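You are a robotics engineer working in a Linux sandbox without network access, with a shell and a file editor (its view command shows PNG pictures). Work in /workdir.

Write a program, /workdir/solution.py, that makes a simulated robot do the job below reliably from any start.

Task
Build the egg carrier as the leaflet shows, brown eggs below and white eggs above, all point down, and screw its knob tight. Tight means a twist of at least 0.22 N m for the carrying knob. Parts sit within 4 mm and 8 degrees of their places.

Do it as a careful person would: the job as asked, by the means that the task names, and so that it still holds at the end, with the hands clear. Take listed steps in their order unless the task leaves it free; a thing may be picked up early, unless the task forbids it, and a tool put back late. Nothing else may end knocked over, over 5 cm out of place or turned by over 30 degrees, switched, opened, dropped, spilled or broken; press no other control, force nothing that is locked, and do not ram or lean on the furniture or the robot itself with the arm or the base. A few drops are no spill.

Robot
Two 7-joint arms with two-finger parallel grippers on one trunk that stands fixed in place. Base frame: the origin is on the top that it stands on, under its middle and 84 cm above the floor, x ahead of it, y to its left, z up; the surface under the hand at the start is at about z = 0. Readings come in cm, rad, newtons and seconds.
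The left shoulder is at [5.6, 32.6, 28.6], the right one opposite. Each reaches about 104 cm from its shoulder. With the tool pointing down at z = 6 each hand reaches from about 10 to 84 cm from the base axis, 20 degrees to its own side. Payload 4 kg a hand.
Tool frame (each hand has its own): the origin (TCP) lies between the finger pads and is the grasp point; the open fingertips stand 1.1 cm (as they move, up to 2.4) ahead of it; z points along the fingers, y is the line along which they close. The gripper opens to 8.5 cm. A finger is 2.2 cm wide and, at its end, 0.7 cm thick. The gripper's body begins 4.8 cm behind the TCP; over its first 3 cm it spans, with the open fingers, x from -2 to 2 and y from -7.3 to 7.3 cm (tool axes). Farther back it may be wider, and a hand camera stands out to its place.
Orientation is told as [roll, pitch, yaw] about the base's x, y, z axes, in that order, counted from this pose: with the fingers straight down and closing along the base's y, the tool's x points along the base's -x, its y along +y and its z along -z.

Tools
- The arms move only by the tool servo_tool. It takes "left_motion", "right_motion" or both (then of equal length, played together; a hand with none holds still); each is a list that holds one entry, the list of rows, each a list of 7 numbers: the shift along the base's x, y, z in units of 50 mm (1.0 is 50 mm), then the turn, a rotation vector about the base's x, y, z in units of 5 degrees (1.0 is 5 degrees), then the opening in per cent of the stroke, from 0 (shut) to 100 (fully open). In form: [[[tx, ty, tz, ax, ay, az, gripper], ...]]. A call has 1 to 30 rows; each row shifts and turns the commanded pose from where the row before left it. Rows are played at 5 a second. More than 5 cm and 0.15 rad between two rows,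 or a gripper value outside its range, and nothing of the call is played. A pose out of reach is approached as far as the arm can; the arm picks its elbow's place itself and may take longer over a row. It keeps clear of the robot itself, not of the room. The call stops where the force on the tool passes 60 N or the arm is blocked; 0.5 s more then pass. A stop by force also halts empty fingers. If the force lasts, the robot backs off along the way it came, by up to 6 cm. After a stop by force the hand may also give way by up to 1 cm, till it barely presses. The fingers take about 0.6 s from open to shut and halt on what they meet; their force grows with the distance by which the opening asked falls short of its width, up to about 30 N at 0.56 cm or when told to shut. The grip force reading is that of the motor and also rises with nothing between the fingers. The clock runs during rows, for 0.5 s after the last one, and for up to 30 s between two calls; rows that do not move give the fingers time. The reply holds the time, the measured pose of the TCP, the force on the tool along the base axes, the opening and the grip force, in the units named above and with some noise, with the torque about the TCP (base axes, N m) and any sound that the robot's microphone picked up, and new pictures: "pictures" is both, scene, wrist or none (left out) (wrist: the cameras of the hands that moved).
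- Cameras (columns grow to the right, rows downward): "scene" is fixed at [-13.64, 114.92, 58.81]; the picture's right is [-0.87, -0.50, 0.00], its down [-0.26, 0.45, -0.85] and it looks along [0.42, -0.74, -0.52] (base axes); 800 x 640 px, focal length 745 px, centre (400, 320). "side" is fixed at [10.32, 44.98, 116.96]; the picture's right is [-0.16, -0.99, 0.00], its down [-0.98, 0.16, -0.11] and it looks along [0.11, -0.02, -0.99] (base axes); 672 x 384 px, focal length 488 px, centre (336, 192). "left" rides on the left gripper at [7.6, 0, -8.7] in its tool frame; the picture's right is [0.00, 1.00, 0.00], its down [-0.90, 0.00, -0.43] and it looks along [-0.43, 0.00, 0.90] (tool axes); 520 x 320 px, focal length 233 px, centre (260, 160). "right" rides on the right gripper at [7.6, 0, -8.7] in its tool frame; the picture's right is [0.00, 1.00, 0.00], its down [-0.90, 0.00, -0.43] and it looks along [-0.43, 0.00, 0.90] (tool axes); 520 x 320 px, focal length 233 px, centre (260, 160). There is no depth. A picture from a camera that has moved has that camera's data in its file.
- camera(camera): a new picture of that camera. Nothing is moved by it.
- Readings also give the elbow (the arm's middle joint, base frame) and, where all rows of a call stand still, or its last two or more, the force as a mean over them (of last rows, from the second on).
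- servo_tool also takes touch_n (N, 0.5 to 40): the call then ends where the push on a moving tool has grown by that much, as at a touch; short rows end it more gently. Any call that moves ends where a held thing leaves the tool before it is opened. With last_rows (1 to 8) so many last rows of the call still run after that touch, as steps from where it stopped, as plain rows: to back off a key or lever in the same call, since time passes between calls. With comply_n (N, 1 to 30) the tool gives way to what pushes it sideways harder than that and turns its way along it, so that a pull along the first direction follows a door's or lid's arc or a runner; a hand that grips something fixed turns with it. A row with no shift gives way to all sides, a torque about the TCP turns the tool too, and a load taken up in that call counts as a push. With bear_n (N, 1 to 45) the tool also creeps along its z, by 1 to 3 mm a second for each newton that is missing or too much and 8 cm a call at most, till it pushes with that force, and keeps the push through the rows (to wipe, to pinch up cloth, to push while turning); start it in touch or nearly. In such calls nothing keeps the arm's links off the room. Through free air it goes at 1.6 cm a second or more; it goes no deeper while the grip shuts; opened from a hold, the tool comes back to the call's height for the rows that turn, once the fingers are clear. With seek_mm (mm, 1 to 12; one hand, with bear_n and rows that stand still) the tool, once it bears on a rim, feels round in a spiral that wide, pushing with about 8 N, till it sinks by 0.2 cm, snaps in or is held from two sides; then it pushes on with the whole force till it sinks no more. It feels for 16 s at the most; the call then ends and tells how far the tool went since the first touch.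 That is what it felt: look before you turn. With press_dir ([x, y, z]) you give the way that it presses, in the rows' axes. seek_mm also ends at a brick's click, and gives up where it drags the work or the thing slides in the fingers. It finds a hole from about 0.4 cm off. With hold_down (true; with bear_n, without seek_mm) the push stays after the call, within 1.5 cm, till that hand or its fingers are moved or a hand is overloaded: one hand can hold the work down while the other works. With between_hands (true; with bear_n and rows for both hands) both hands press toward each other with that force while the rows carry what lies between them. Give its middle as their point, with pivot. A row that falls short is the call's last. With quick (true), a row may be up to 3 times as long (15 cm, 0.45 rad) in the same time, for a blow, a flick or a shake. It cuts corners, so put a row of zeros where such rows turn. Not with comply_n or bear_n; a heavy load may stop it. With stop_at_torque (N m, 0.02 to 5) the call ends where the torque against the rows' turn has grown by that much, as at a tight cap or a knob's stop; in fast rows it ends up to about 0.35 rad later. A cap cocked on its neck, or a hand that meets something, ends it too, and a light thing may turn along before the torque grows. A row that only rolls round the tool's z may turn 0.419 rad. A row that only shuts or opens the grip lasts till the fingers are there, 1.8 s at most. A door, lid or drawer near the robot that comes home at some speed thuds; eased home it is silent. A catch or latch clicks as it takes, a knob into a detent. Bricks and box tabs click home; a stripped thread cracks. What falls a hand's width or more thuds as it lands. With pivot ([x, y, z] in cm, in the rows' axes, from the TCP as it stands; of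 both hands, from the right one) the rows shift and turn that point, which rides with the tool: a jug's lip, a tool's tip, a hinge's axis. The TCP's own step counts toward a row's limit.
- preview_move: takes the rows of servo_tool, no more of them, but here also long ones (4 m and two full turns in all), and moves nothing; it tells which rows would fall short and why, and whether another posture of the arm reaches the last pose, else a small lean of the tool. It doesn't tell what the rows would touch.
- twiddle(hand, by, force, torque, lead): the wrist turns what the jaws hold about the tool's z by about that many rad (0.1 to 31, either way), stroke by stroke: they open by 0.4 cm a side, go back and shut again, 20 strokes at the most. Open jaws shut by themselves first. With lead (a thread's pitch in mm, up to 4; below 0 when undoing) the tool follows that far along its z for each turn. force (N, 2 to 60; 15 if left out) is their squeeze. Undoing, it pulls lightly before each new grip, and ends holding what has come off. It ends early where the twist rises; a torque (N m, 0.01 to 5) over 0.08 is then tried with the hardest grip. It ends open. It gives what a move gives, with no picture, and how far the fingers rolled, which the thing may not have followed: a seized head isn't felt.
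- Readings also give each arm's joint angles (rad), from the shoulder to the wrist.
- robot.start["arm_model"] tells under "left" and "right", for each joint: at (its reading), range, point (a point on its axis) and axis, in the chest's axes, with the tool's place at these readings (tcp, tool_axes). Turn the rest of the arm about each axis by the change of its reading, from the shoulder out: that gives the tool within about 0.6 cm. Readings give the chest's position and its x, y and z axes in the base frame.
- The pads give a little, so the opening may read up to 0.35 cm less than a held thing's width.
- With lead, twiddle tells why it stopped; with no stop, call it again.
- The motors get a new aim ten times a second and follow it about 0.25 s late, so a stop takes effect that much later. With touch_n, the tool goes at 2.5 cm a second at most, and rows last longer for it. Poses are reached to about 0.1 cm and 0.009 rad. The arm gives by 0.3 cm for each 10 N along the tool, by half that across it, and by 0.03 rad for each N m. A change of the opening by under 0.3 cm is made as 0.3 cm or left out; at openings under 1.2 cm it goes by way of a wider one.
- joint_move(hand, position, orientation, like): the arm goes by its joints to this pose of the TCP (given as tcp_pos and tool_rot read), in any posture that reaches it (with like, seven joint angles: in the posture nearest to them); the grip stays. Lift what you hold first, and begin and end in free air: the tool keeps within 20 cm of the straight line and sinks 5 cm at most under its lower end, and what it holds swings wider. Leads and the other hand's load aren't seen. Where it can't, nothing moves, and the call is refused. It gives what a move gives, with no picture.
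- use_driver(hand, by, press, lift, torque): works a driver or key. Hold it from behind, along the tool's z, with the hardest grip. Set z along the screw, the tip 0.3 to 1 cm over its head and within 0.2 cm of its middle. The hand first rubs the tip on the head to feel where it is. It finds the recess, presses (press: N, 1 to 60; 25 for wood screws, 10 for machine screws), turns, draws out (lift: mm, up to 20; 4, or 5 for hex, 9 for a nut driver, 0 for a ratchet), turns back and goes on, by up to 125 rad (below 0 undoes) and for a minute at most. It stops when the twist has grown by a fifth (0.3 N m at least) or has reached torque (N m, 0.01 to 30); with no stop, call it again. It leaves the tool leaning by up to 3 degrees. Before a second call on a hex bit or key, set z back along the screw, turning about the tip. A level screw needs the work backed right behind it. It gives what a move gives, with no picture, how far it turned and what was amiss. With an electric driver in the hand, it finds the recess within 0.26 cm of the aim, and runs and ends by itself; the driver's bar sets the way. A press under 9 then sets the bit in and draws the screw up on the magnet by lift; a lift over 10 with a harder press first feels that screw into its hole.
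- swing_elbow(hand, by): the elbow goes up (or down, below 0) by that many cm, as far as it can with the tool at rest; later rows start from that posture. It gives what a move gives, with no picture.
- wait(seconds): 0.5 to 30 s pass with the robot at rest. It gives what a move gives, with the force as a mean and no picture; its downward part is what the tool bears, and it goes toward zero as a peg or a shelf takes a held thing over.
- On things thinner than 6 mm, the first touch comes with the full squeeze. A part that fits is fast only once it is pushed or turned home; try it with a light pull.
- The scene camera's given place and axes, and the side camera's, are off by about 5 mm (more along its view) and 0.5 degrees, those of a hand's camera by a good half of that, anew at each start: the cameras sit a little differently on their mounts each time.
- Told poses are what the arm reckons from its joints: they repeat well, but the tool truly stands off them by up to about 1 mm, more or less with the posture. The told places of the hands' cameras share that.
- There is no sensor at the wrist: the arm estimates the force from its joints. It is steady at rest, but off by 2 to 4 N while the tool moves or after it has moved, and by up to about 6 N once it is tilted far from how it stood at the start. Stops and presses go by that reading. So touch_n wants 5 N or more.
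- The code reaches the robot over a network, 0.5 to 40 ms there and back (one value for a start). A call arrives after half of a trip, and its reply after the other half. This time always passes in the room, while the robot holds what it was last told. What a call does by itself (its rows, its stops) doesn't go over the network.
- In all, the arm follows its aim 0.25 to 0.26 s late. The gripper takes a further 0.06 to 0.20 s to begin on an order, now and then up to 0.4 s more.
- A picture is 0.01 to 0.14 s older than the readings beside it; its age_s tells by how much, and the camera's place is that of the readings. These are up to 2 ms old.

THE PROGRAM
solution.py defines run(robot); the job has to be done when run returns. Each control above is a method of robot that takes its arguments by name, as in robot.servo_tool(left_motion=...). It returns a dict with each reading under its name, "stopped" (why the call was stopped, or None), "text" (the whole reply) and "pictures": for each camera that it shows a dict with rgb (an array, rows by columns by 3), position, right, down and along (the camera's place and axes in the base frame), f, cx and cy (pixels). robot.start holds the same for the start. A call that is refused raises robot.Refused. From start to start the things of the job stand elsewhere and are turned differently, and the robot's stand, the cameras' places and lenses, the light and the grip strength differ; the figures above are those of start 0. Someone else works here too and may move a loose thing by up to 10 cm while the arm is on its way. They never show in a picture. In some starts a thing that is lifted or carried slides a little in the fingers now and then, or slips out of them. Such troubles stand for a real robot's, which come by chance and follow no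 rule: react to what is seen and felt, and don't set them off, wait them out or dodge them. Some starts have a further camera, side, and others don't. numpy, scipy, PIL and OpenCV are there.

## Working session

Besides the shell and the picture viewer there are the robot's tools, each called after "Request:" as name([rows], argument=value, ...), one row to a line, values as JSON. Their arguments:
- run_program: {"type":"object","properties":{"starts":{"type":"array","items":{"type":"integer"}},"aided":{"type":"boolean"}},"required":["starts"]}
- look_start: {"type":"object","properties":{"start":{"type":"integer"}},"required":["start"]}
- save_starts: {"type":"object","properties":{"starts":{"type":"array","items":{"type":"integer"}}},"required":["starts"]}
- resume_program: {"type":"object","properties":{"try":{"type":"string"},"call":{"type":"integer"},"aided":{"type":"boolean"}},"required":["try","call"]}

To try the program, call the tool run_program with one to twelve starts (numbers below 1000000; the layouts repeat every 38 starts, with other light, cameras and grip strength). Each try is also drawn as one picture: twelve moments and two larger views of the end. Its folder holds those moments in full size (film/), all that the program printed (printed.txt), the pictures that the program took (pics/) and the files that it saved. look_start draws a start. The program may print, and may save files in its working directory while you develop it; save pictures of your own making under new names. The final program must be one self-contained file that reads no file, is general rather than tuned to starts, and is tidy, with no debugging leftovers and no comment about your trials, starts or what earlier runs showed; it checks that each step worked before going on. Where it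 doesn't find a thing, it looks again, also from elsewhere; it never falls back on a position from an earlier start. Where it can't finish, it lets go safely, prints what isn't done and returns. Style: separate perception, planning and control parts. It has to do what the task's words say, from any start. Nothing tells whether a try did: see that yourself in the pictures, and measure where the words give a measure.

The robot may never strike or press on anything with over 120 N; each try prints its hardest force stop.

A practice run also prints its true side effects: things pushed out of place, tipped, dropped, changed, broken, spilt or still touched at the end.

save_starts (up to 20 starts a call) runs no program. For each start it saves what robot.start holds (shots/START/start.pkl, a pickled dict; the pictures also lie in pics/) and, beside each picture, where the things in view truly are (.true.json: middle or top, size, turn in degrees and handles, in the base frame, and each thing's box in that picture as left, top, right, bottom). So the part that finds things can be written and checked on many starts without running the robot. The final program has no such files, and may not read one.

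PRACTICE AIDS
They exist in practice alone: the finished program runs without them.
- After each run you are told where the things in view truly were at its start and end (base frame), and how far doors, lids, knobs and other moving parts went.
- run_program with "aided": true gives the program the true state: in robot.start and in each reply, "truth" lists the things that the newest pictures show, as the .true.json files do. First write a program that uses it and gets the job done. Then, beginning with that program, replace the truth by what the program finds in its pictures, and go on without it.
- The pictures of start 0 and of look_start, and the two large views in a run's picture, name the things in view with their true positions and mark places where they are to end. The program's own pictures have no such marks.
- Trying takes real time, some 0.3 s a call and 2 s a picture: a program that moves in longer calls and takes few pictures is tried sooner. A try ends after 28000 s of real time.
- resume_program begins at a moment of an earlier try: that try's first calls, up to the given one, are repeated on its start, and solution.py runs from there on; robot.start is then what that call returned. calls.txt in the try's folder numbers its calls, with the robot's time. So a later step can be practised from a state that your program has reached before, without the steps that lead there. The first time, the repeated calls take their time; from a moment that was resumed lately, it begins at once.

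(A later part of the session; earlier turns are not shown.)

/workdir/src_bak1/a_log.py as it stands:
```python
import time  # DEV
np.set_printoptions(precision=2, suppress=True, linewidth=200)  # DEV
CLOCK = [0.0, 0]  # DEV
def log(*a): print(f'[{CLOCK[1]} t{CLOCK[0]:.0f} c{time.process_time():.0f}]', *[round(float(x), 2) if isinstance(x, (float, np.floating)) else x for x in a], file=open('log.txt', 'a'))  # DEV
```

Request:
run_program(starts=[0,2,3,10,20,29,26,12], aided=true)

```text
start 0: the program ran to its end; ended at 266 s after 92 calls; force stops 0; side effects: none; picture: runs/016_start0/film.png
truly, at the start (base frame, cm): short spacer middle [15.6, 43.9, 1.0], turned -92.0 degrees; egg plate middle [38.5, 16.5, 2.5], turned -90.0 degrees; brown egg middle [24.0, 76.8, 4.6], turned -90.0 degrees; brown egg middle [9.3, 72.6, 2.3], turned 95.0 degrees; brown egg middle [24.0, 64.8, 4.6], turned -90.0 degrees; brown egg middle [30.0, 76.8, 4.6], turned -90.0 degrees; brown egg middle [30.0, 70.8, 4.6], turned -90.0 degrees; brown egg middle [30.0, 64.8, 4.6], turned -90.0 degrees; long spacer middle [36.3, 58.5, 3.5], turned -176.0 degrees; egg plate middle [26.5, -6.7, 2.5], turned 63.0 degrees; white egg middle [36.0, 76.8, 4.6], turned -90.0 degrees; white egg middle [46.4, 51.1, 4.2], turned -175.0 degrees; white egg middle [36.0, 64.8, 4.6], turned -90.0 degrees; white egg middle [42.0, 76.8, 4.6], turned -90.0 degrees; white egg middle [42.0, 70.8, 4.6], turned -90.0 degrees; white egg middle [37.8, 50.8, 4.2], turned -20.0 degrees
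truly, at the end (base frame, cm): short spacer middle [39.4, 1.4, 2.4], turned 151.0 degrees; egg plate middle [38.5, 16.5, 2.5], turned -90.0 degrees; brown egg middle [24.0, 76.8, 4.6], turned -90.0 degrees; brown egg middle [9.3, 72.6, 2.3], turned 95.0 degrees; brown egg middle [24.0, 64.8, 4.6], turned -90.0 degrees; brown egg middle [30.0, 76.8, 4.6], turned -90.0 degrees; brown egg middle [30.0, 70.8, 4.6], turned -90.0 degrees; brown egg middle [30.0, 64.8, 4.6], turned -90.0 degrees; long spacer middle [36.3, 58.5, 3.5], turned -176.0 degrees; egg plate middle [26.5, -6.7, 2.5], turned 63.0 degrees; white egg middle [36.0, 76.8, 4.6], turned -90.0 degrees; white egg middle [46.4, 51.1, 4.2], turned -175.0 degrees; white egg middle [36.0, 64.8, 4.6], turned -90.0 degrees; white egg middle [42.0, 76.8, 4.6], turned -90.0 degrees; white egg middle [42.0, 70.8, 4.6], turned -90.0 degrees; white egg middle [37.8, 50.8, 4.2], turned -20.0 degrees
Not finished: no short spacer can be reached.  Still to be put in: short spacer, plate, brown egg, brown egg, brown egg, brown egg, brown egg, brown egg, long spacer, plate, white egg, white egg, white egg, white egg, white egg, white egg, long spacer, lid, knob.

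start 2: the program ran to its end; ended at 781 s after 377 calls; force stops 0; side effects: none; picture: runs/016_start2/film.png
truly, at the start (base frame, cm): short spacer middle [41.4, -11.1, 2.4], turned -47.0 degrees; egg plate middle [27.5, -3.6, 2.5], turned -145.0 degrees; brown egg middle [24.0, 46.8, 4.6], turned -90.0 degrees; brown egg middle [24.0, 40.8, 4.6], turned -90.0 degrees; brown egg middle [24.0, 34.8, 4.6], turned -90.0 degrees; brown egg middle [30.0, 46.8, 4.6], turned -90.0 degrees; brown egg middle [30.0, 40.8, 4.6], turned -90.0 degrees; brown egg middle [30.0, 34.8, 4.6], turned -90.0 degrees; long spacer middle [38.0, -21.8, 3.5], turned -103.0 degrees; egg plate middle [28.3, -37.5, 2.4], turned 98.0 degrees; white egg middle [36.0, 46.8, 4.6], turned -90.0 degrees; white egg middle [36.0, 40.8, 4.6], turned -90.0 degrees; white egg middle [36.0, 34.8, 4.6], turned -90.0 degrees; white egg middle [42.0, 46.8, 4.6], turned -90.0 degrees; white egg middle [59.3, 43.0, 2.3], turned 127.0 degrees; white egg middle [42.0, 34.8, 4.6], turned -90.0 degrees
truly, at the end (base frame, cm): short spacer middle [26.9, 21.5, 3.6], turned 29.0 degrees; egg plate middle [27.0, 21.5, 5.7], turned -89.0 degrees; brown egg middle [22.5, 18.7, 6.1], turned 167.0 degrees; brown egg middle [26.9, 26.8, 6.1], turned -120.0 degrees; brown egg middle [22.4, 24.0, 6.0], turned -16.0 degrees; brown egg middle [31.6, 24.2, 6.1], turned -59.0 degrees; brown egg middle [27.1, 16.2, 6.0], turned 61.0 degrees; brown egg middle [31.6, 18.9, 6.0], turned 138.0 degrees; long spacer middle [38.0, -21.8, 3.5], turned -103.0 degrees; egg plate middle [27.0, 21.4, 12.1], turned -90.0 degrees; white egg middle [26.9, 16.1, 12.4], turned 14.0 degrees; white egg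 middle [27.0, 26.7, 12.5], turned -151.0 degrees; white egg middle [22.4, 24.1, 12.5], turned 60.0 degrees; white egg middle [22.3, 18.8, 12.4], turned 45.0 degrees; white egg middle [59.3, 43.0, 2.3], turned 127.0 degrees; white egg middle [31.6, 18.7, 12.4], turned 45.0 degrees
Not finished: no white egg can be reached.  Still to be put in: white egg, long spacer, lid, knob.

start 3: the program ran to its end; ended at 1364 s after 690 calls; force stops 0; side effects: none; picture: runs/016_start3/film.png
truly, at the start (base frame, cm): short spacer middle [39.1, 57.5, 2.4], turned 162.0 degrees; egg plate middle [36.7, 43.8, 2.5], turned 9.0 degrees; brown egg middle [24.0, 96.8, 4.6], turned -90.0 degrees; brown egg middle [24.0, 90.8, 4.6], turned -90.0 degrees; brown egg middle [43.3, 74.6, 4.2], turned 68.0 degrees; brown egg middle [30.0, 96.8, 4.6], turned -90.0 degrees; brown egg middle [30.0, 90.8, 4.6], turned -90.0 degrees; brown egg middle [20.0, 58.8, 4.2], turned -164.0 degrees; long spacer middle [29.0, 61.3, 3.5], turned -60.0 degrees; egg plate middle [18.8, 17.3, 2.5], turned -92.0 degrees; white egg middle [36.0, 96.8, 4.6], turned -90.0 degrees; white egg middle [36.0, 90.8, 4.6], turned -90.0 degrees; white egg middle [36.0, 84.8, 4.6], turned -90.0 degrees; white egg middle [47.2, 67.5, 4.2], turned -8.0 degrees; white egg middle [42.0, 90.8, 4.6], turned -90.0 degrees; white egg middle [53.8, 95.8, 2.2], turned 63.0 degrees
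truly, at the end (base frame, cm): short spacer middle [27.0, 71.5, 3.6], turned -166.0 degrees; egg plate middle [27.0, 71.5, 5.7], turned 90.0 degrees; brown egg middle [27.0, 76.8, 6.1], turned -140.0 degrees; brown egg middle [22.5, 68.8, 6.0], turned -137.0 degrees; brown egg middle [31.6, 68.9, 6.0], turned 161.0 degrees; brown egg middle [27.1, 66.2, 6.0], turned -122.0 degrees; brown egg middle [31.6, 74.2, 6.0], turned -138.0 degrees; brown egg middle [22.4, 74.1, 6.1], turned -73.0 degrees; long spacer middle [27.0, 71.5, 8.9], turned -60.0 degrees; egg plate middle [27.0, 71.6, 12.1], turned -149.0 degrees; white egg middle [31.7, 69.0, 12.4], turned -63.0 degrees; white egg middle [27.1, 66.3, 12.4], turned -59.0 degrees; white egg middle [31.6, 74.3, 12.4], turned -92.0 degrees; white egg middle [22.5, 68.8, 12.4], turned 65.0 degrees; white egg middle [22.4, 74.2, 12.4], turned -176.0 degrees; white egg middle [27.0, 76.8, 12.4], turned 149.0 degrees
Not finished: a knob couldn't be put in its place.  Still to be put in: knob.

start 10: the program ran to its end; ended at 850 s after 306 calls; force stops 0; side effects: none; picture: runs/016_start10/film.png
truly, at the start (base frame, cm): short spacer middle [15.9, 16.7, 1.0], turned -93.0 degrees; egg plate middle [38.5, -3.5, 2.5], turned -90.0 degrees; brown egg middle [24.0, 56.8, 4.6], turned -90.0 degrees; brown egg middle [24.0, 50.8, 4.6], turned -90.0 degrees; brown egg middle [24.0, 44.8, 4.6], turned -90.0 degrees; brown egg middle [30.0, 56.8, 4.6], turned -90.0 degrees; brown egg middle [30.0, 50.8, 4.6], turned -90.0 degrees; brown egg middle [28.3, 18.5, 4.2], turned 72.0 degrees; long spacer middle [50.0, 20.2, 2.3], turned -173.0 degrees; egg plate middle [26.8, -24.2, 2.5],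 turned 88.0 degrees; white egg middle [36.0, 56.8, 4.6], turned -90.0 degrees; white egg middle [36.0, 50.8, 4.6], turned -90.0 degrees; white egg middle [36.0, 44.8, 4.6], turned -90.0 degrees; white egg middle [42.0, 56.8, 4.6], turned -90.0 degrees; white egg middle [42.0, 50.8, 4.6], turned -90.0 degrees; white egg middle [42.0, 44.8, 4.6], turned -90.0 degrees
truly, at the end (base frame, cm): short spacer middle [34.9, 11.2, 2.4], turned 149.0 degrees; egg plate middle [38.5, -3.5, 2.5], turned -90.0 degrees; brown egg middle [24.0, 56.8, 4.6], turned -90.0 degrees; brown egg middle [24.0, 50.8, 4.6], turned -90.0 degrees; brown egg middle [24.0, 44.8, 4.6], turned -90.0 degrees; brown egg middle [30.0, 56.8, 4.6], turned -90.0 degrees; brown egg middle [30.0, 50.8, 4.6], turned -90.0 degrees; brown egg middle [33.7, 21.7, 3.5], turned 106.0 degrees; long spacer middle [50.0, 20.2, 2.3], turned -173.0 degrees; egg plate middle [26.8, -24.2, 2.5], turned 88.0 degrees; white egg middle [36.0, 56.8, 4.6], turned -90.0 degrees; white egg middle [36.0, 50.8, 4.6], turned -90.0 degrees; white egg middle [36.0, 44.8, 4.6], turned -90.0 degrees; white egg middle [42.0, 56.8, 4.6], turned -90.0 degrees; white egg middle [42.0, 50.8, 4.6], turned -90.0 degrees; white egg middle [42.0, 44.8, 4.6], turned -90.0 degrees
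Not finished: a short spacer couldn't be put in its place.  Still to be put in: short spacer, plate, brown egg, brown egg, brown egg, brown egg, brown egg, brown egg, long spacer, plate, white egg, white egg, white egg, white egg, white egg, white egg, long spacer, lid, knob.

start 20: the program ran to its end; ended at 713 s after 344 calls; force stops 0; side effects: none; picture: runs/016_start20/film.png
truly, at the start (base frame, cm): short spacer middle [33.6, 19.2, 2.4], turned -59.0 degrees; egg plate middle [22.4, 21.3, 2.5], turned -90.0 degrees; brown egg middle [8.5, 47.7, 2.1], turned -147.0 degrees; brown egg middle [24.0, 70.8, 4.6], turned -90.0 degrees; brown egg middle [24.0, 64.8, 4.6], turned -90.0 degrees; brown egg middle [30.0, 76.8, 4.6], turned -90.0 degrees; brown egg middle [30.0, 70.8, 4.6], turned -90.0 degrees; brown egg middle [30.0, 64.8, 4.6], turned -90.0 degrees; long spacer middle [44.3, 26.5, 3.5], turned -30.0 degrees; egg plate middle [21.3, 2.4, 2.5], turned -96.0 degrees; white egg middle [36.0, 76.8, 4.6], turned -90.0 degrees; white egg middle [55.0, 67.4, 2.3], turned -83.0 degrees; white egg middle [36.0, 64.8, 4.6], turned -90.0 degrees; white egg middle [42.0, 76.8, 4.6], turned -90.0 degrees; white egg middle [42.0, 70.8, 4.6], turned -90.0 degrees; white egg middle [42.0, 64.8, 4.6], turned -90.0 degrees
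truly, at the end (base frame, cm): short spacer middle [27.0, 51.4, 3.6], turned 166.0 degrees; egg plate middle [27.0, 51.5, 5.7], turned 149.0 degrees; brown egg middle [31.6, 48.8, 6.1], turned -140.0 degrees; brown egg middle [27.0, 46.2, 6.1], turned 44.0 degrees; brown egg middle [22.4, 48.9, 6.0], turned -72.0 degrees; brown egg middle [22.4, 54.1, 6.0], turned 117.0 degrees; brown egg middle [27.1, 56.7, 6.0], turned -79.0 degrees; brown egg middle [31.6, 54.1, 6.1], turned -135.0 degrees; long spacer middle [27.0, 51.5, 8.9], turned -47.0 degrees; egg plate middle [27.0, 51.6, 12.1], turned 89.0 degrees; white egg middle [26.9, 46.3, 12.5], turned 61.0 degrees; white egg middle [55.0, 67.4, 2.3], turned -83.0 degrees; white egg middle [22.4, 49.0, 12.4], turned 131.0 degrees; white egg middle [22.4, 54.3, 12.4], turned 136.0 degrees; white egg middle [27.1, 56.8, 12.4], turned -150.0 degrees; white egg middle [31.6, 54.1, 12.5], turned 150.0 degrees
Not finished: no white egg can be reached.  Still to be put in: white egg, long spacer, lid, knob.

start 29: the program ran to its end; ended at 1251 s after 570 calls; force stops 0; side effects: pressed on corner shelves with the arm or base; picture: runs/016_start29/film.png
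truly, at the start (base frame, cm): short spacer middle [46.5, 16.0, 2.4], turned -120.0 degrees; egg plate middle [20.7, 2.3, 2.5], turned 109.0 degrees; brown egg middle [12.6, 28.8, 2.1], turned 76.0 degrees; brown egg middle [24.0, 50.8, 4.6], turned -90.0 degrees; brown egg middle [24.0, 44.8, 4.6], turned -90.0 degrees; brown egg middle [30.0, 56.8, 4.6], turned -90.0 degrees; brown egg middle [30.0, 50.8, 4.6], turned -90.0 degrees; brown egg middle [29.3, 17.8, 4.2], turned 79.0 degrees; long spacer middle [38.4, -2.2, 3.5], turned 52.0 degrees; egg plate middle [24.9, -22.3, 2.5], turned -27.0 degrees; white egg middle [36.0, 56.8, 4.6], turned -90.0 degrees; white egg middle [57.1, 54.3, 2.3], turned 170.0 degrees; white egg middle [36.0, 44.8, 4.6], turned -90.0 degrees; white egg middle [42.0, 56.8, 4.6], turned -90.0 degrees; white egg middle [42.0, 50.8, 4.6], turned -90.0 degrees; white egg middle [42.0, 44.8, 4.6], turned -90.0 degrees
truly, at the end (base frame, cm): short spacer middle [27.0, 31.5, 3.6], turned 76.0 degrees; egg plate middle [27.0, 31.5, 5.7], turned 90.0 degrees; brown egg middle [27.0, 26.2, 6.0], turned 11.0 degrees; brown egg middle [22.4, 28.8, 6.0], turned 87.0 degrees; brown egg middle [31.6, 28.8, 6.0], turned 119.0 degrees; brown egg middle [27.0, 36.8, 6.0], turned 165.0 degrees; brown egg middle [31.6, 34.1, 6.0], turned -93.0 degrees; brown egg middle [22.4, 34.2, 6.0], turned -131.0 degrees; long spacer middle [38.4, -2.2, 3.5], turned 52.0 degrees; egg plate middle [27.0, 31.6, 12.1], turned -150.0 degrees; white egg middle [31.6, 34.2, 12.4], turned 180.0 degrees; white egg middle [56.8, 54.4, 2.3], turned 173.0 degrees; white egg middle [22.4, 34.2, 12.4], turned -133.0 degrees; white egg middle [27.0, 36.9, 12.5],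 turned 179.0 degrees; white egg middle [22.4, 28.9, 12.5], turned 0.0 degrees; white egg middle [31.6, 28.9, 12.5], turned 60.0 degrees
Not finished: no white egg can be reached.  Still to be put in: white egg, long spacer, lid, knob.

start 26: the program ran to its end; ended at 779 s after 395 calls; force stops 0; side effects: none; picture: runs/016_start26/film.png
truly, at the start (base frame, cm): short spacer middle [40.1, 44.2, 2.4], turned -15.0 degrees; egg plate middle [38.5, 26.5, 2.5], turned -90.0 degrees; brown egg middle [24.0, 86.8, 4.6], turned -90.0 degrees; brown egg middle [24.0, 80.8, 4.6], turned -90.0 degrees; brown egg middle [24.0, 74.8, 4.6], turned -90.0 degrees; brown egg middle [30.0, 86.8, 4.6], turned -90.0 degrees; brown egg middle [26.2, 49.4, 4.2], turned 29.0 degrees; brown egg middle [30.0, 74.8, 4.6], turned -90.0 degrees; long spacer middle [31.0, 40.9, 3.5], turned -110.0 degrees; egg plate middle [17.7, 11.9, 2.5], turned -178.0 degrees; white egg middle [36.0, 86.8, 4.6], turned -90.0 degrees; white egg middle [36.0, 80.8, 4.6], turned -90.0 degrees; white egg middle [35.9, 49.5, 4.2], turned 159.0 degrees; white egg middle [42.0, 86.8, 4.6], turned -90.0 degrees; white egg middle [42.0, 80.8, 4.6], turned -90.0 degrees; white egg middle [42.0, 74.8, 4.6], turned -90.0 degrees
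truly, at the end (base frame, cm): short spacer middle [27.1, 61.5, 3.6], turned -136.0 degrees; egg plate middle [27.0, 61.5, 5.7], turned -30.0 degrees; brown egg middle [22.4, 58.8, 6.0], turned 87.0 degrees; brown egg middle [31.6, 58.9, 6.1], turned -120.0 degrees; brown egg middle [27.0, 56.2, 6.1], turned -162.0 degrees; brown egg middle [31.6, 64.2, 6.1], turned 163.0 degrees; brown egg middle [27.0, 66.8, 6.0], turned 12.0 degrees; brown egg middle [22.4, 64.1, 6.1], turned -164.0 degrees; long spacer middle [27.0, 61.5, 8.9], turned -77.0 degrees; egg plate middle [27.0, 61.5, 12.1], turned -30.0 degrees; white egg middle [22.4, 58.8, 12.4], turned 178.0 degrees; white egg middle [22.4, 64.1, 12.5], turned -121.0 degrees; white egg middle [27.0, 66.8, 12.5], turned 128.0 degrees; white egg middle [31.6, 64.1, 12.5], turned 164.0 degrees; white egg middle [31.6, 58.8, 12.5], turned -31.0 degrees; white egg middle [27.0, 56.1, 12.4], turned -14.0 degrees
Not finished: no knob can be reached.  Still to be put in: knob.

start 12: the program ran to its end; ended at 1115 s after 476 calls; force stops 0; side effects: none; picture: runs/016_start12/film.png
truly, at the start (base frame, cm): short spacer middle [37.2, 21.6, 2.4], turned 50.0 degrees; egg plate middle [24.5, 14.8, 2.5], turned -6.0 degrees; brown egg middle [24.0, 66.8, 4.6], turned -90.0 degrees; brown egg middle [24.0, 60.8, 4.6], turned -90.0 degrees; brown egg middle [29.9, 29.5, 4.2], turned 22.0 degrees; brown egg middle [30.0, 66.8, 4.6], turned -90.0 degrees; brown egg middle [30.0, 60.8, 4.6], turned -90.0 degrees; brown egg middle [30.0, 54.8, 4.6], turned -90.0 degrees; long spacer middle [45.8, 10.1, 3.5], turned 71.0 degrees; egg plate middle [18.5, -9.7, 2.5], turned -62.0 degrees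; white egg middle [36.0, 66.8, 4.6], turned -90.0 degrees; white egg middle [36.0, 60.8, 4.6], turned -90.0 degrees; white egg middle [36.0, 54.8, 4.6], turned -90.0 degrees; white egg middle [53.0, 51.7, 2.1], turned -84.0 degrees; white egg middle [42.0, 60.8, 4.6], turned -90.0 degrees; white egg middle [42.0, 54.8, 4.6], turned -90.0 degrees
truly, at the end (base frame, cm): short spacer middle [27.0, 41.5, 3.6], turned -114.0 degrees; egg plate middle [27.0, 41.5, 5.7], turned 29.0 degrees; brown egg middle [22.5, 44.2, 6.1], turned 27.0 degrees; brown egg middle [27.1, 46.8, 6.0], turned -107.0 degrees; brown egg middle [39.7, 1.6, 3.5], turned 146.0 degrees; brown egg middle [31.6, 38.8, 6.0], turned 30.0 degrees; brown egg middle [27.0, 36.2, 6.1], turned 101.0 degrees; brown egg middle [31.7, 44.1, 5.9], turned -138.0 degrees; long spacer middle [45.8, 10.1, 3.5], turned 71.0 degrees; egg plate middle [18.5, -9.7, 2.5], turned -62.0 degrees; white egg middle [36.0, 66.8, 4.6], turned -90.0 degrees; white egg middle [36.0, 60.8, 4.6], turned -90.0 degrees; white egg middle [36.0, 54.8, 4.6], turned -90.0 degrees; white egg middle [53.0, 51.7, 2.1], turned -84.0 degrees; white egg middle [42.0, 60.8, 4.6], turned -90.0 degrees; white egg middle [42.0, 54.8, 4.6], turned -90.0 degrees
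Not finished: a brown egg couldn't be put in its place.  Still to be put in: brown egg, long spacer, plate, white egg, white egg, white egg, white egg, white egg, white egg, long spacer, lid, knob.
```

```bash
cd /workdir; ls; ls runs | tail -20; wc -l src/*.py; wc -l runs/016_*/log.txt
```

```text
__pycache__
base_x.py
col_t.py
dev.py
ed.py
exp
kin_t.py
log.txt
meas.py
meas1.py
meas2.py
mk.sh
ov_t.py
pics
room2.py
room3.py
room_t.py
rs.py
runs
shots
solution.py
src
src_bak1
st.py
start0
sv.py
t1.py
t10.py
t11.py
t12.py
t13.py
t14.py
t15.py
t2.py
t3.py
t4.py
t5.py
t6.py
t7.py
t8.py
t9.py
tl.py
tools_truth.py
view
013_start10
014_start39
014_start40
014_start41
014_start45
014_start47
014_start50
014_start58
014_start63
014_start65
014_start67
015_start0
016_start0
016_start10
016_start12
016_start2
016_start20
016_start26
016_start29
016_start3
    67 src/a_head.py
    22 src/a_log.py
   332 src/b_parts.py
   178 src/c_robot.py
   302 src/d1_outline.py
   168 src/d2_find.py
    67 src/d3_track.py
   191 src/e1_space.py
   221 src/e2_grasp.py
   142 src/f_arm.py
   188 src/g_rig.py
   185 src/h_hand.py
   125 src/i_job.py
  2188 total
    49 runs/016_start0/log.txt
   147 runs/016_start10/log.txt
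   243 runs/016_start12/log.txt
   223 runs/016_start2/log.txt
   222 runs/016_start20/log.txt
   250 runs/016_start26/log.txt
   313 runs/016_start29/log.txt
   371 runs/016_start3/log.txt
  1818 total
```

```bash
cd /workdir; cat src/a_head.py src/a_log.py src/b_parts.py
```

```text
"""Builds the egg carrier of the leaflet with the left arm and its hand camera.

The file has five parts: models (parts, robot, kitchen), perception, planning,
control, and the job itself.  Lengths are in cm, in the robot's base frame.
"""
from dataclasses import dataclass, field, replace
from functools import cache, cached_property
from itertools import groupby, islice

import cv2
import numpy as np
from scipy.spatial.transform import Rotation

X, Y, UP = np.eye(3)
TOOL_DOWN = np.diag([-1.0, 1.0, -1.0])


def unit(v):
    v = np.asarray(v, float)
    return v / np.maximum(np.linalg.norm(v, axis=-1, keepdims=True), 1e-12)


def length(v):
    return np.sqrt((np.asarray(v, float) ** 2).sum(-1))


def turn(rotvec):
    return Rotation.from_rotvec(rotvec).as_matrix()


def turn_between(a, b):
    """Rotation vector(s) that take the orientation a to the orientation b."""
    return Rotation.from_matrix(b @ np.swapaxes(a, -1, -2)).as_rotvec()


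def spin(degrees):
    """Rotation(s) about the vertical."""
    return turn(np.multiply.outer(np.radians(degrees), UP))


def upright_to(axis):
    """The least rotation that takes the vertical to this axis."""
    normal = np.cross(UP, axis)
    if length(normal) < 1e-9:
        return np.eye(3) if axis[2] > 0 else turn(np.pi * X)
    return turn(unit(normal) * np.arctan2(length(normal), axis[2]))


def angle(a, b):
    """Angle between two directions, in degrees."""
    return np.degrees(np.arccos(np.clip((unit(a) * unit(b)).sum(-1), -1, 1)))


def tool_axes(heading, tilt):
    """Tool orientation(s): turned by heading about the vertical, and tilted about the
    closing line so that the camera sinks (tilt > 0) or rises (tilt < 0).  In degrees."""
    return spin(heading) @ turn(np.multiply.outer(-np.radians(tilt), Y)) @ TOOL_DOWN


def grid(*values):
    """All combinations of the values, as one flat array for each."""
    return [axis.ravel().astype(float) for axis in np.meshgrid(*values, indexing="ij")]


def circle(radius, z=0.0, n=48, centre=(0.0, 0.0)):
    a = np.arange(n) * 2 * np.pi / n
    return np.stack([centre[0] + radius * np.cos(a), centre[1] + radius * np.sin(a), np.full(n, z)], 1)
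import time  # DEV
np.set_printoptions(precision=2, suppress=True, linewidth=200)  # DEV
CLOCK, TRUTH = [0.0, 0, 0], []  # DEV
def log(*a): print(f'[{CLOCK[1]} p{CLOCK[2]} t{CLOCK[0]:.0f} c{time.process_time():.0f}]', *[round(float(x), 2) if isinstance(x, (float, np.floating)) else x for x in a], file=open('log.txt', 'a'))  # DEV
def tell(part):  # DEV
    near = [t for t in TRUTH if part.kind.split()[-1] in t['name'] and length(part.p - t['centre']) < 3]  # DEV
    t = min(near, key=lambda t: length(part.p - t['centre']), default=None)  # DEV
    yaw = f" yaw {np.degrees(np.arctan2(part.R[1, 0], part.R[0, 0])) % 60:.1f}" if part.shape.hole_ring else ''  # DEV
    return f"{part.kind} {part.p} lean {part.lean:.1f}{yaw}" + (f" (err {part.p - t['centre']} true {t['tilt']}" + (f" yaw {t['yaw'] % 60:.1f})" if yaw else ')') if t else '')  # DEV
import json  # DEV
RESUME = None  # DEV
def checkpoint(job):  # DEV
    w, rig, dump = job.world, job.rig, lambda ps: [(p.kind, p.p.tolist(), p.R.tolist()) for p in ps]  # DEV
    readings = {f'{a.side}_{k}': v for a in (rig.arm, rig.idle) for k, v in (('joint angles', a.q.tolist()), ('tcp_pos', a.p.tolist()), ('gripper_width', a.width), ('torque', [0, 0, 0]), ('tool_rot', Rotation.from_matrix(a.R @ TOOL_DOWN).as_euler('xyz').tolist()))}  # DEV
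    print(json.dumps(dict(call=CLOCK[1], fixed=dump([w.tray, w.stand]), loose=dump(w.loose), built=dump(w.built), mount=rig.arm.mount.tolist(), arm_model=rig.robot.start['arm_model'], chest=rig.robot.start['chest position'], readings=dict(readings, time_s=CLOCK[0])), default=lambda a: a.tolist()), file=open('states.txt', 'a'))  # DEV
def restore(job):  # DEV
    load = lambda key: [Part(k, np.array(p), np.array(R)) for k, p, R in RESUME[key]]  # DEV
    job.rig.world = w = World(load('fixed')[0]); w.stand, w.loose, w.built = load('fixed')[1], load('loose'), load('built')  # DEV
    job.rig.arm.mount[:] = RESUME['mount']; CLOCK[1] = RESUME['call']; RESUME['step'] = 0  # DEV
def resumed_past(job, kind):  # DEV
    RESUME['step'] += 6 if kind.endswith('egg') else 1  # DEV
    return RESUME['step'] <= len(RESUME['built'])  # DEV
# =============================================================================
# Models: the parts and the kitchen
# =============================================================================

@dataclass(frozen=True, eq=False)
class Solid:
    """A box, drum or egg-like ellipsoid, with the berth that the robot gives it."""
    form: str
    p: np.ndarray
    half: tuple
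    R: np.ndarray = field(default_factory=lambda: np.eye(3))
    berth: float = 0.0

    def distance(self, points):
        local, half = (points - self.p) @ self.R, np.array(self.half)
        if self.form == "egg":
            scaled = length(local / half)
            return scaled * (scaled - 1) / np.maximum(length(local / half ** 2), 1e-9)
        if self.form == "drum":
            out = np.stack([length(local[..., :2]) - half[0], np.abs(local[..., 2]) - half[2]], -1)
        else:
            out = np.abs(local) - half
        return length(np.maximum(out, 0)) + np.minimum(out.max(-1), 0)

    def chord(self, points, eye):
        """How much of the line from each point to the eye runs inside."""
        start, way = (points - self.p) @ self.R / self.half, (eye - points) @ self.R / self.half
        enter, leave = 0.0, 1.0
        for axes in {"box": ([0], [1], [2]), "drum": ([0, 1], [2]), "egg": ([0, 1, 2],)}[self.form]:
            a = (way[..., axes] ** 2).sum(-1) + 1e-12
            b = (start[..., axes] * way[..., axes]).sum(-1)
            root = np.sqrt(np.maximum(b * b - a * ((start[..., axes] ** 2).sum(-1) - 1), 0))
            enter, leave = np.maximum(enter, (-b - root) / a), np.minimum(leave, (root - b) / a)
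        return np.maximum(leave - enter, 0) * length(eye - points)


def box(low, high, berth=0.0):
    low, high = np.array(low, float), np.array(high, float)
    return Solid("box", (low + high) / 2, tuple((high - low) / 2), berth=berth)


def bar(a, b, radius, berth=0.0):
    a, b = np.array(a, float), np.array(b, float)
    return Solid("drum", (a + b) / 2, (radius, radius, length(b - a) / 2), upright_to(unit(b - a)), berth)


@dataclass(frozen=True)
class Shape:
    """A round part: its profile (radius, height above its middle) from the underside round to
    the top, the width and the stretch of its axis at which it is gripped, and the ring of six
    holes that it may have."""
    profile: tuple
    grip: tuple = ()
    hole_ring: float = 0.0
    hole_radius: float = 0.0

    @cached_property
    def drums(self):
        """Radius, bottom and top of the drums that enclose it."""
        return [(max(r, s), a, b) for (r, a), (s, b) in zip(self.profile, self.profile[1:]) if b > a]

    @cached_property
    def radius(self):
        return max(r for r, _ in self.profile)

    @cached_property
    def half_height(self):
        return -min(z for _, z in self.profile)


def egg_shape(radius=2.14, half=2.85, taper=0.105):
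    t = np.linspace(0, np.pi, 61)
    return Shape(tuple(zip(radius * np.sin(t) * (1 - taper * np.cos(t)), -half * np.cos(t))), (2 * radius, 0.3, 0.3))


def bored(*outside):
    """The profile of a part that slides on the post."""
    low, high = outside[0][1], outside[-1][1]
    return (BORE, low + 0.3), (BORE, low), *outside, (BORE, high), (BORE, high - 0.3)


BORE, POST_RADIUS, POST_LENGTH = 0.5, 0.45, 18.4
SHAPES = {
    "brown egg": egg_shape(),
    "white egg": egg_shape(),
    "short spacer": Shape(bored((1.0, -1.0), (1.0, 1.0)), (2.0, -1.0, 1.0)),
    "long spacer": Shape(bored((1.0, -2.1), (1.0, 2.1)), (2.0, -2.1, 2.1)),
    "plate": Shape(bored((7.8, -1.1), (7.8, -0.75), (1.1, -0.75), (1.1, 1.1)), (2.2, -0.75, 1.1), 5.3, 1.85),
    "lid": Shape(bored((5.8, -1.1), (5.8, -0.75), (1.1, -0.75), (1.1, 1.1)), (2.2, -0.75, 1.1), 3.6, 0.8),
    "knob": Shape(((0.45, -1.5), (0.45, -1.8), (0.95, -1.8), (0.95, -0.3), (1.8, 0.0), (1.8, 1.4), (1.4, 1.8), (0, 1.8)),
                  (3.6, 0.0, 1.4)),
    "stand": Shape(((0, -0.6), (6.0, -0.6), (6.0, 0.6), (POST_RADIUS, 0.6), (POST_RADIUS, 17.2),
                    (0.4, 17.2), (0.4, 0.6 + POST_LENGTH), (0, 0.6 + POST_LENGTH))),
    "tray": Shape(((0, -1.0), (15.3, -1.0))),
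}
TRAY_HALF = (12.2, 9.2, 1.0)
TRAY_HOLES = np.array([(x, y, 1.0) for x in (-9, -3, 3, 9) for y in (-6, 0, 6)], float)
EGG_WAIST = 0.3         # the widest ring lies this far above an egg's middle
EGG_SEAT = 1.2          # an egg's middle above the hole that it sits in
EGG_LYING = 80          # degrees by which a lying egg leans
MAT_TOP = 1.4
LOW_LAYER = 7.5         # no loose part reaches higher
HOLES_HEADING = 90      # the leaflet has a hole of each plate and of the lid in this direction
BILL = ["short spacer", "plate", *["brown egg"] * 6, "long spacer", "plate", *["white egg"] * 6,
        "long spacer", "lid", "knob"]       # in the order of the leaflet's steps


@dataclass(eq=False)
class Part:
    """A thing of the job; the third column of R is its axis, up when it is the right way up."""
    kind: str
    p: np.ndarray
    R: np.ndarray = field(default_factory=lambda: np.eye(3))

    @property
    def shape(self):
        return SHAPES[self.kind]

    @property
    def axis(self):
        return self.R[:, 2]

    @property
    def lean(self):
        return angle(self.axis, UP)

    @property
    def is_egg(self):
        return self.kind.endswith("egg")

    @property
    def is_spacer(self):
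        return self.kind.endswith("spacer")

    @property
    def hole_turn(self):
        """By how many degrees its holes stand off the leaflet's direction."""
        return (np.degrees(np.arctan2(self.R[1, 0], self.R[0, 0])) - HOLES_HEADING + 30) % 60 - 30

    def at(self, local):
        return self.p + np.asarray(local, float) @ self.R.T

    def moved(self, p, R):
        """This part, given in the frame p, R, as seen from the base."""
        return Part(self.kind, p + R @ self.p, R @ self.R)

    def seen_from(self, p, R):
        return Part(self.kind, (self.p - p) @ R, R.T @ self.R)

    def shifted(self, by):
        return Part(self.kind, self.p + by, self.R)

    def turned(self, R, pivot):
        return Part(self.kind, pivot + R @ (self.p - pivot), R @ self.R)

    def take_pose(self, other):
        self.p, self.R = other.p, other.R

    def holes(self):
        if self.kind == "tray":
            return self.at(TRAY_HOLES)
        return self.at(circle(self.shape.hole_ring, self.shape.drums[0][2], 6))

    def drop(self):
        """How far its lowest point lies under its middle."""
        r, z = np.array(self.shape.profile).T
        return np.max(r * length(self.axis[:2]) - z * self.axis[2])

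    def solids(self, berth=0.0):
        if self.is_egg:
            half = self.shape.radius, self.shape.radius, self.shape.half_height - 0.05
            return [Solid("egg", self.at(0.12 * UP), half, self.R, berth)]
        if self.kind == "tray":
            return [Solid("box", self.p, TRAY_HALF, self.R, berth)]
        return [Solid("drum", self.at((a + b) / 2 * UP), (r, r, (b - a) / 2), self.R, berth)
                for r, a, b in self.shape.drums]

    def balls(self):
        """Balls (x, y, z, radius) that outline the part."""
        if self.is_egg:
            local = [(0, 0, EGG_WAIST, self.shape.radius), (0, 0, 1.0, 1.85), (0, 0, -0.6, 1.9), (0, 0, -1.35, 1.5)]
        else:
            local = [(x, y, z, 0.0) for r, a, b in self.shape.drums for z in np.linspace(a, b, 1 + round(b - a))
                     for x, y, _ in circle(r, n=max(8, round(5 * r)))]
            local += [(x, y, z, 0.3) for r, a, _ in self.shape.drums for ring in np.arange(2.0, r - 0.5, 1.6)
                      for x, y, z in circle(ring, a + 0.3, round(3.5 * ring))]
        local = np.array(local, float)
        return np.hstack([self.at(local[:, :3]), local[:, 3:]])


class Kitchen:
    """The fixed furnishing round the mat.  The robot stands somewhere along the counter, so
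    all of it is laid out from the place of the egg tray, which the cameras give."""

    def __init__(self, tray):
        self.origin = tray.p * (1, 1, 0) - (6.0, 19.3, 0)
        self.mat = self._box((-9.0, -57.5, 0), (21.0, 29.5, MAT_TOP))
        self.counter = self._box((-35, -170, -10), (45, 31.5, 0))
        slope = turn(np.radians(28) * Y)
        self.leaflet = Solid("box", self.origin + (31.4, -19.8, 13.5), (0.5, 21.0, 15.6), slope, 0.15)
        self.behind_leaflet = [self._box((25.5, -41, 0), (45, 1, 3))]
        self.pegs = [self._post(16.4, y, 0.35, 2.5, 0.15) for y in (-22.5, -16.5, -10.5)]
        self.clutter = [
            self._post(34.3, 11.8, 6.2, 17.5, 0.4),            # canister
            self._post(26.0, -52.0, 3.7, 24.0, 0.6),           # washing-up liquid
            self._post(33.0, -46.5, 4.8, 29.5, 0.6),           # spray bottle
            self._post(23.5, -65.0, 6.0, 16.5, 0.6),           # jug
            self._box((-8.5, -99, 0), (19.5, -71, 11.5), 0.6),  # pan
            self._box((20, -130, 0), (45, -68, 22), 1.0),      # colander and tubs
            self._box((30, -68, 0), (45, -50, 32), 1.0),       # bottles
        ]
        self.walls = [
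            self._box((13.7, -10.5, 46.5), (45, 46, 140), 1.2),   # shelf with the dish rack
            self._box((15.5, -115, 45.5), (45, -10, 140), 1.2),   # spice shelves
            self._box((28, -13, 36), (45, -7, 47), 1.0),          # shelf brackets
            self._box((44, -200, -10), (60, 200, 140), 1.5),      # back wall
            self._box((19.5, 44.5, -84), (45, 160, 140), 1.5),    # side wall
        ]

    def _box(self, low, high, berth=0.0):
        return box(self.origin + low, self.origin + high, berth)

    def _post(self, x, y, radius, height, berth):
        return bar(self.origin + (x, y, 0), self.origin + (x, y, height), radius, berth)

    def solids(self):
        return [self.mat, self.counter, self.leaflet] + self.pegs + self.clutter + self.walls


class Obstacles:
    """Distances to a set of solids."""

    def __init__(self, solids):
        self.solids = list(solids)
        middles = np.array([s.p for s in self.solids]).reshape(-1, 3)
        spans = np.array([np.abs(s.R) @ s.half + s.berth for s in self.solids]).reshape(-1, 3)
        self.low, self.high = middles - spans, middles + spans

    def clearance(self, centres, radii, limit=3.0):
        """The least gap, up to the limit, of each of n groups of balls (n, m, 3)."""
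        gaps = np.full(len(centres), limit)
        if not len(centres):
            return gaps
        reach = np.broadcast_to(radii, centres.shape[1:2]) + limit
        low, high = (centres - reach[:, None]).min(1), (centres + reach[:, None]).max(1)
        near = ((low[:, None] < self.high) & (high[:, None] > self.low)).all(2)
        for k in np.flatnonzero(near.any(0)):
            rows, solid = near[:, k], self.solids[k]
            gaps[rows] = np.minimum(gaps[rows], (solid.distance(centres[rows]) - radii).min(1) - solid.berth)
        return gaps

    def hide(self, points, eye):
        """Which of the points cannot be seen from the eye."""
        hidden = np.zeros(len(points), bool)
        if len(points) and self.solids:
            middle = points.mean(0)
            way, spread = unit(eye - middle), length(points - middle).max()
            offset, size = (self.low + self.high) / 2 - middle, length(self.high - self.low) / 2 + spread
            along = np.clip(offset @ way, 0, length(eye - middle))
            for k in np.flatnonzero(length(offset - along[:, None] * way) < size):
                hidden |= self.solids[k].chord(points, eye) > 0.35
        return hidden


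class World:
    """What is known of the scene: the fixtures, the loose parts and the parts built in."""

    def __init__(self, tray):
        self.tray, self.kitchen, self.stand = tray, Kitchen(tray), None
        self.loose, self.built = [], []

    def parts(self):
        return [part for part in (self.tray, self.stand, *self.built, *self.loose) if part]

    def solids(self, without=()):
        return self.kitchen.solids() + [s for part in self.parts() if part not in without for s in part.solids()]

    def room(self, *without):
        return Obstacles(self.solids(without))

    def floor(self, points, reach=0.0):
        """Height of the highest surface that could bear a thing within the reach of these points."""
        height = np.zeros(np.shape(points)[:-1])
        for base in [self.kitchen.mat] + [part.solids()[0] for part in (self.tray, self.stand) if part]:
            level = np.asarray(points) * (1, 1, 0) + base.p[2] * UP
            height = np.where(base.distance(level) < reach, np.maximum(height, base.p[2] + base.half[2]), height)
        return height

    def holes(self):
        """The holes in which an egg can sit."""
        return np.vstack([part.holes() for part in (self.tray, *self.built) if part.kind in ("tray", "plate")])

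    @property
    def post_top(self):
        return self.stand.at(self.stand.shape.profile[-1][1] * UP)[2]

    def next_on_post(self, kind):
        """The pose in which a part comes to lie on the stack."""
        stacked = [part for part in (self.stand, *self.built) if not part.is_egg]
        height = stacked[-1].p[2] + stacked[-1].shape.half_height + SHAPES[kind].half_height
        return Part(kind, self.stand.p * (1, 1, 0) + height * UP, spin(HOLES_HEADING))

    def tier(self):
        """The uppermost plate and what has been built in since."""
        return self.built[max(k for k, part in enumerate(self.built) if part.kind == "plate"):]

    def over_plate(self, part):
        return part.is_egg and any(other.kind == "plate" and length(other.p - part.p) < 6.5 for other in self.built)

    def turn_round_post(self, parts, degrees):
        for part in parts:
            part.take_pose(part.turned(spin(degrees), self.stand.p))

    def forget(self, part):
        self.loose, self.built = ([other for other in parts if other is not part] for parts in (self.loose, self.built))

    def on_post(self, part):
        return not part.is_egg and length((part.p - self.stand.p)[:2]) < 0.8 and part.lean < 15

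    def missing(self, kind):
        return BILL.count(kind) - sum(part.kind == kind for part in self.parts())

    def spots(self, pitch, area=None):
        """Points on the counter and the mat that the furnishing leaves free: all round the job, or
        within an area given by its middle and radius."""
        x, y = grid(np.arange(-28, 38, pitch), np.arange(-68, 32, pitch))
        points = self.kitchen.origin + np.stack([x, y, 0 * x], 1)
        if area is not None:
            points = points[length((points - area[0])[:, :2]) < area[1]]
        points[:, 2] = self.floor(points)
        furnishing = Obstacles(self.kitchen.clutter + [self.kitchen.leaflet] + self.kitchen.behind_leaflet)
        return points[furnishing.clearance(points[:, None] + UP, np.zeros(1)) > 0]
```

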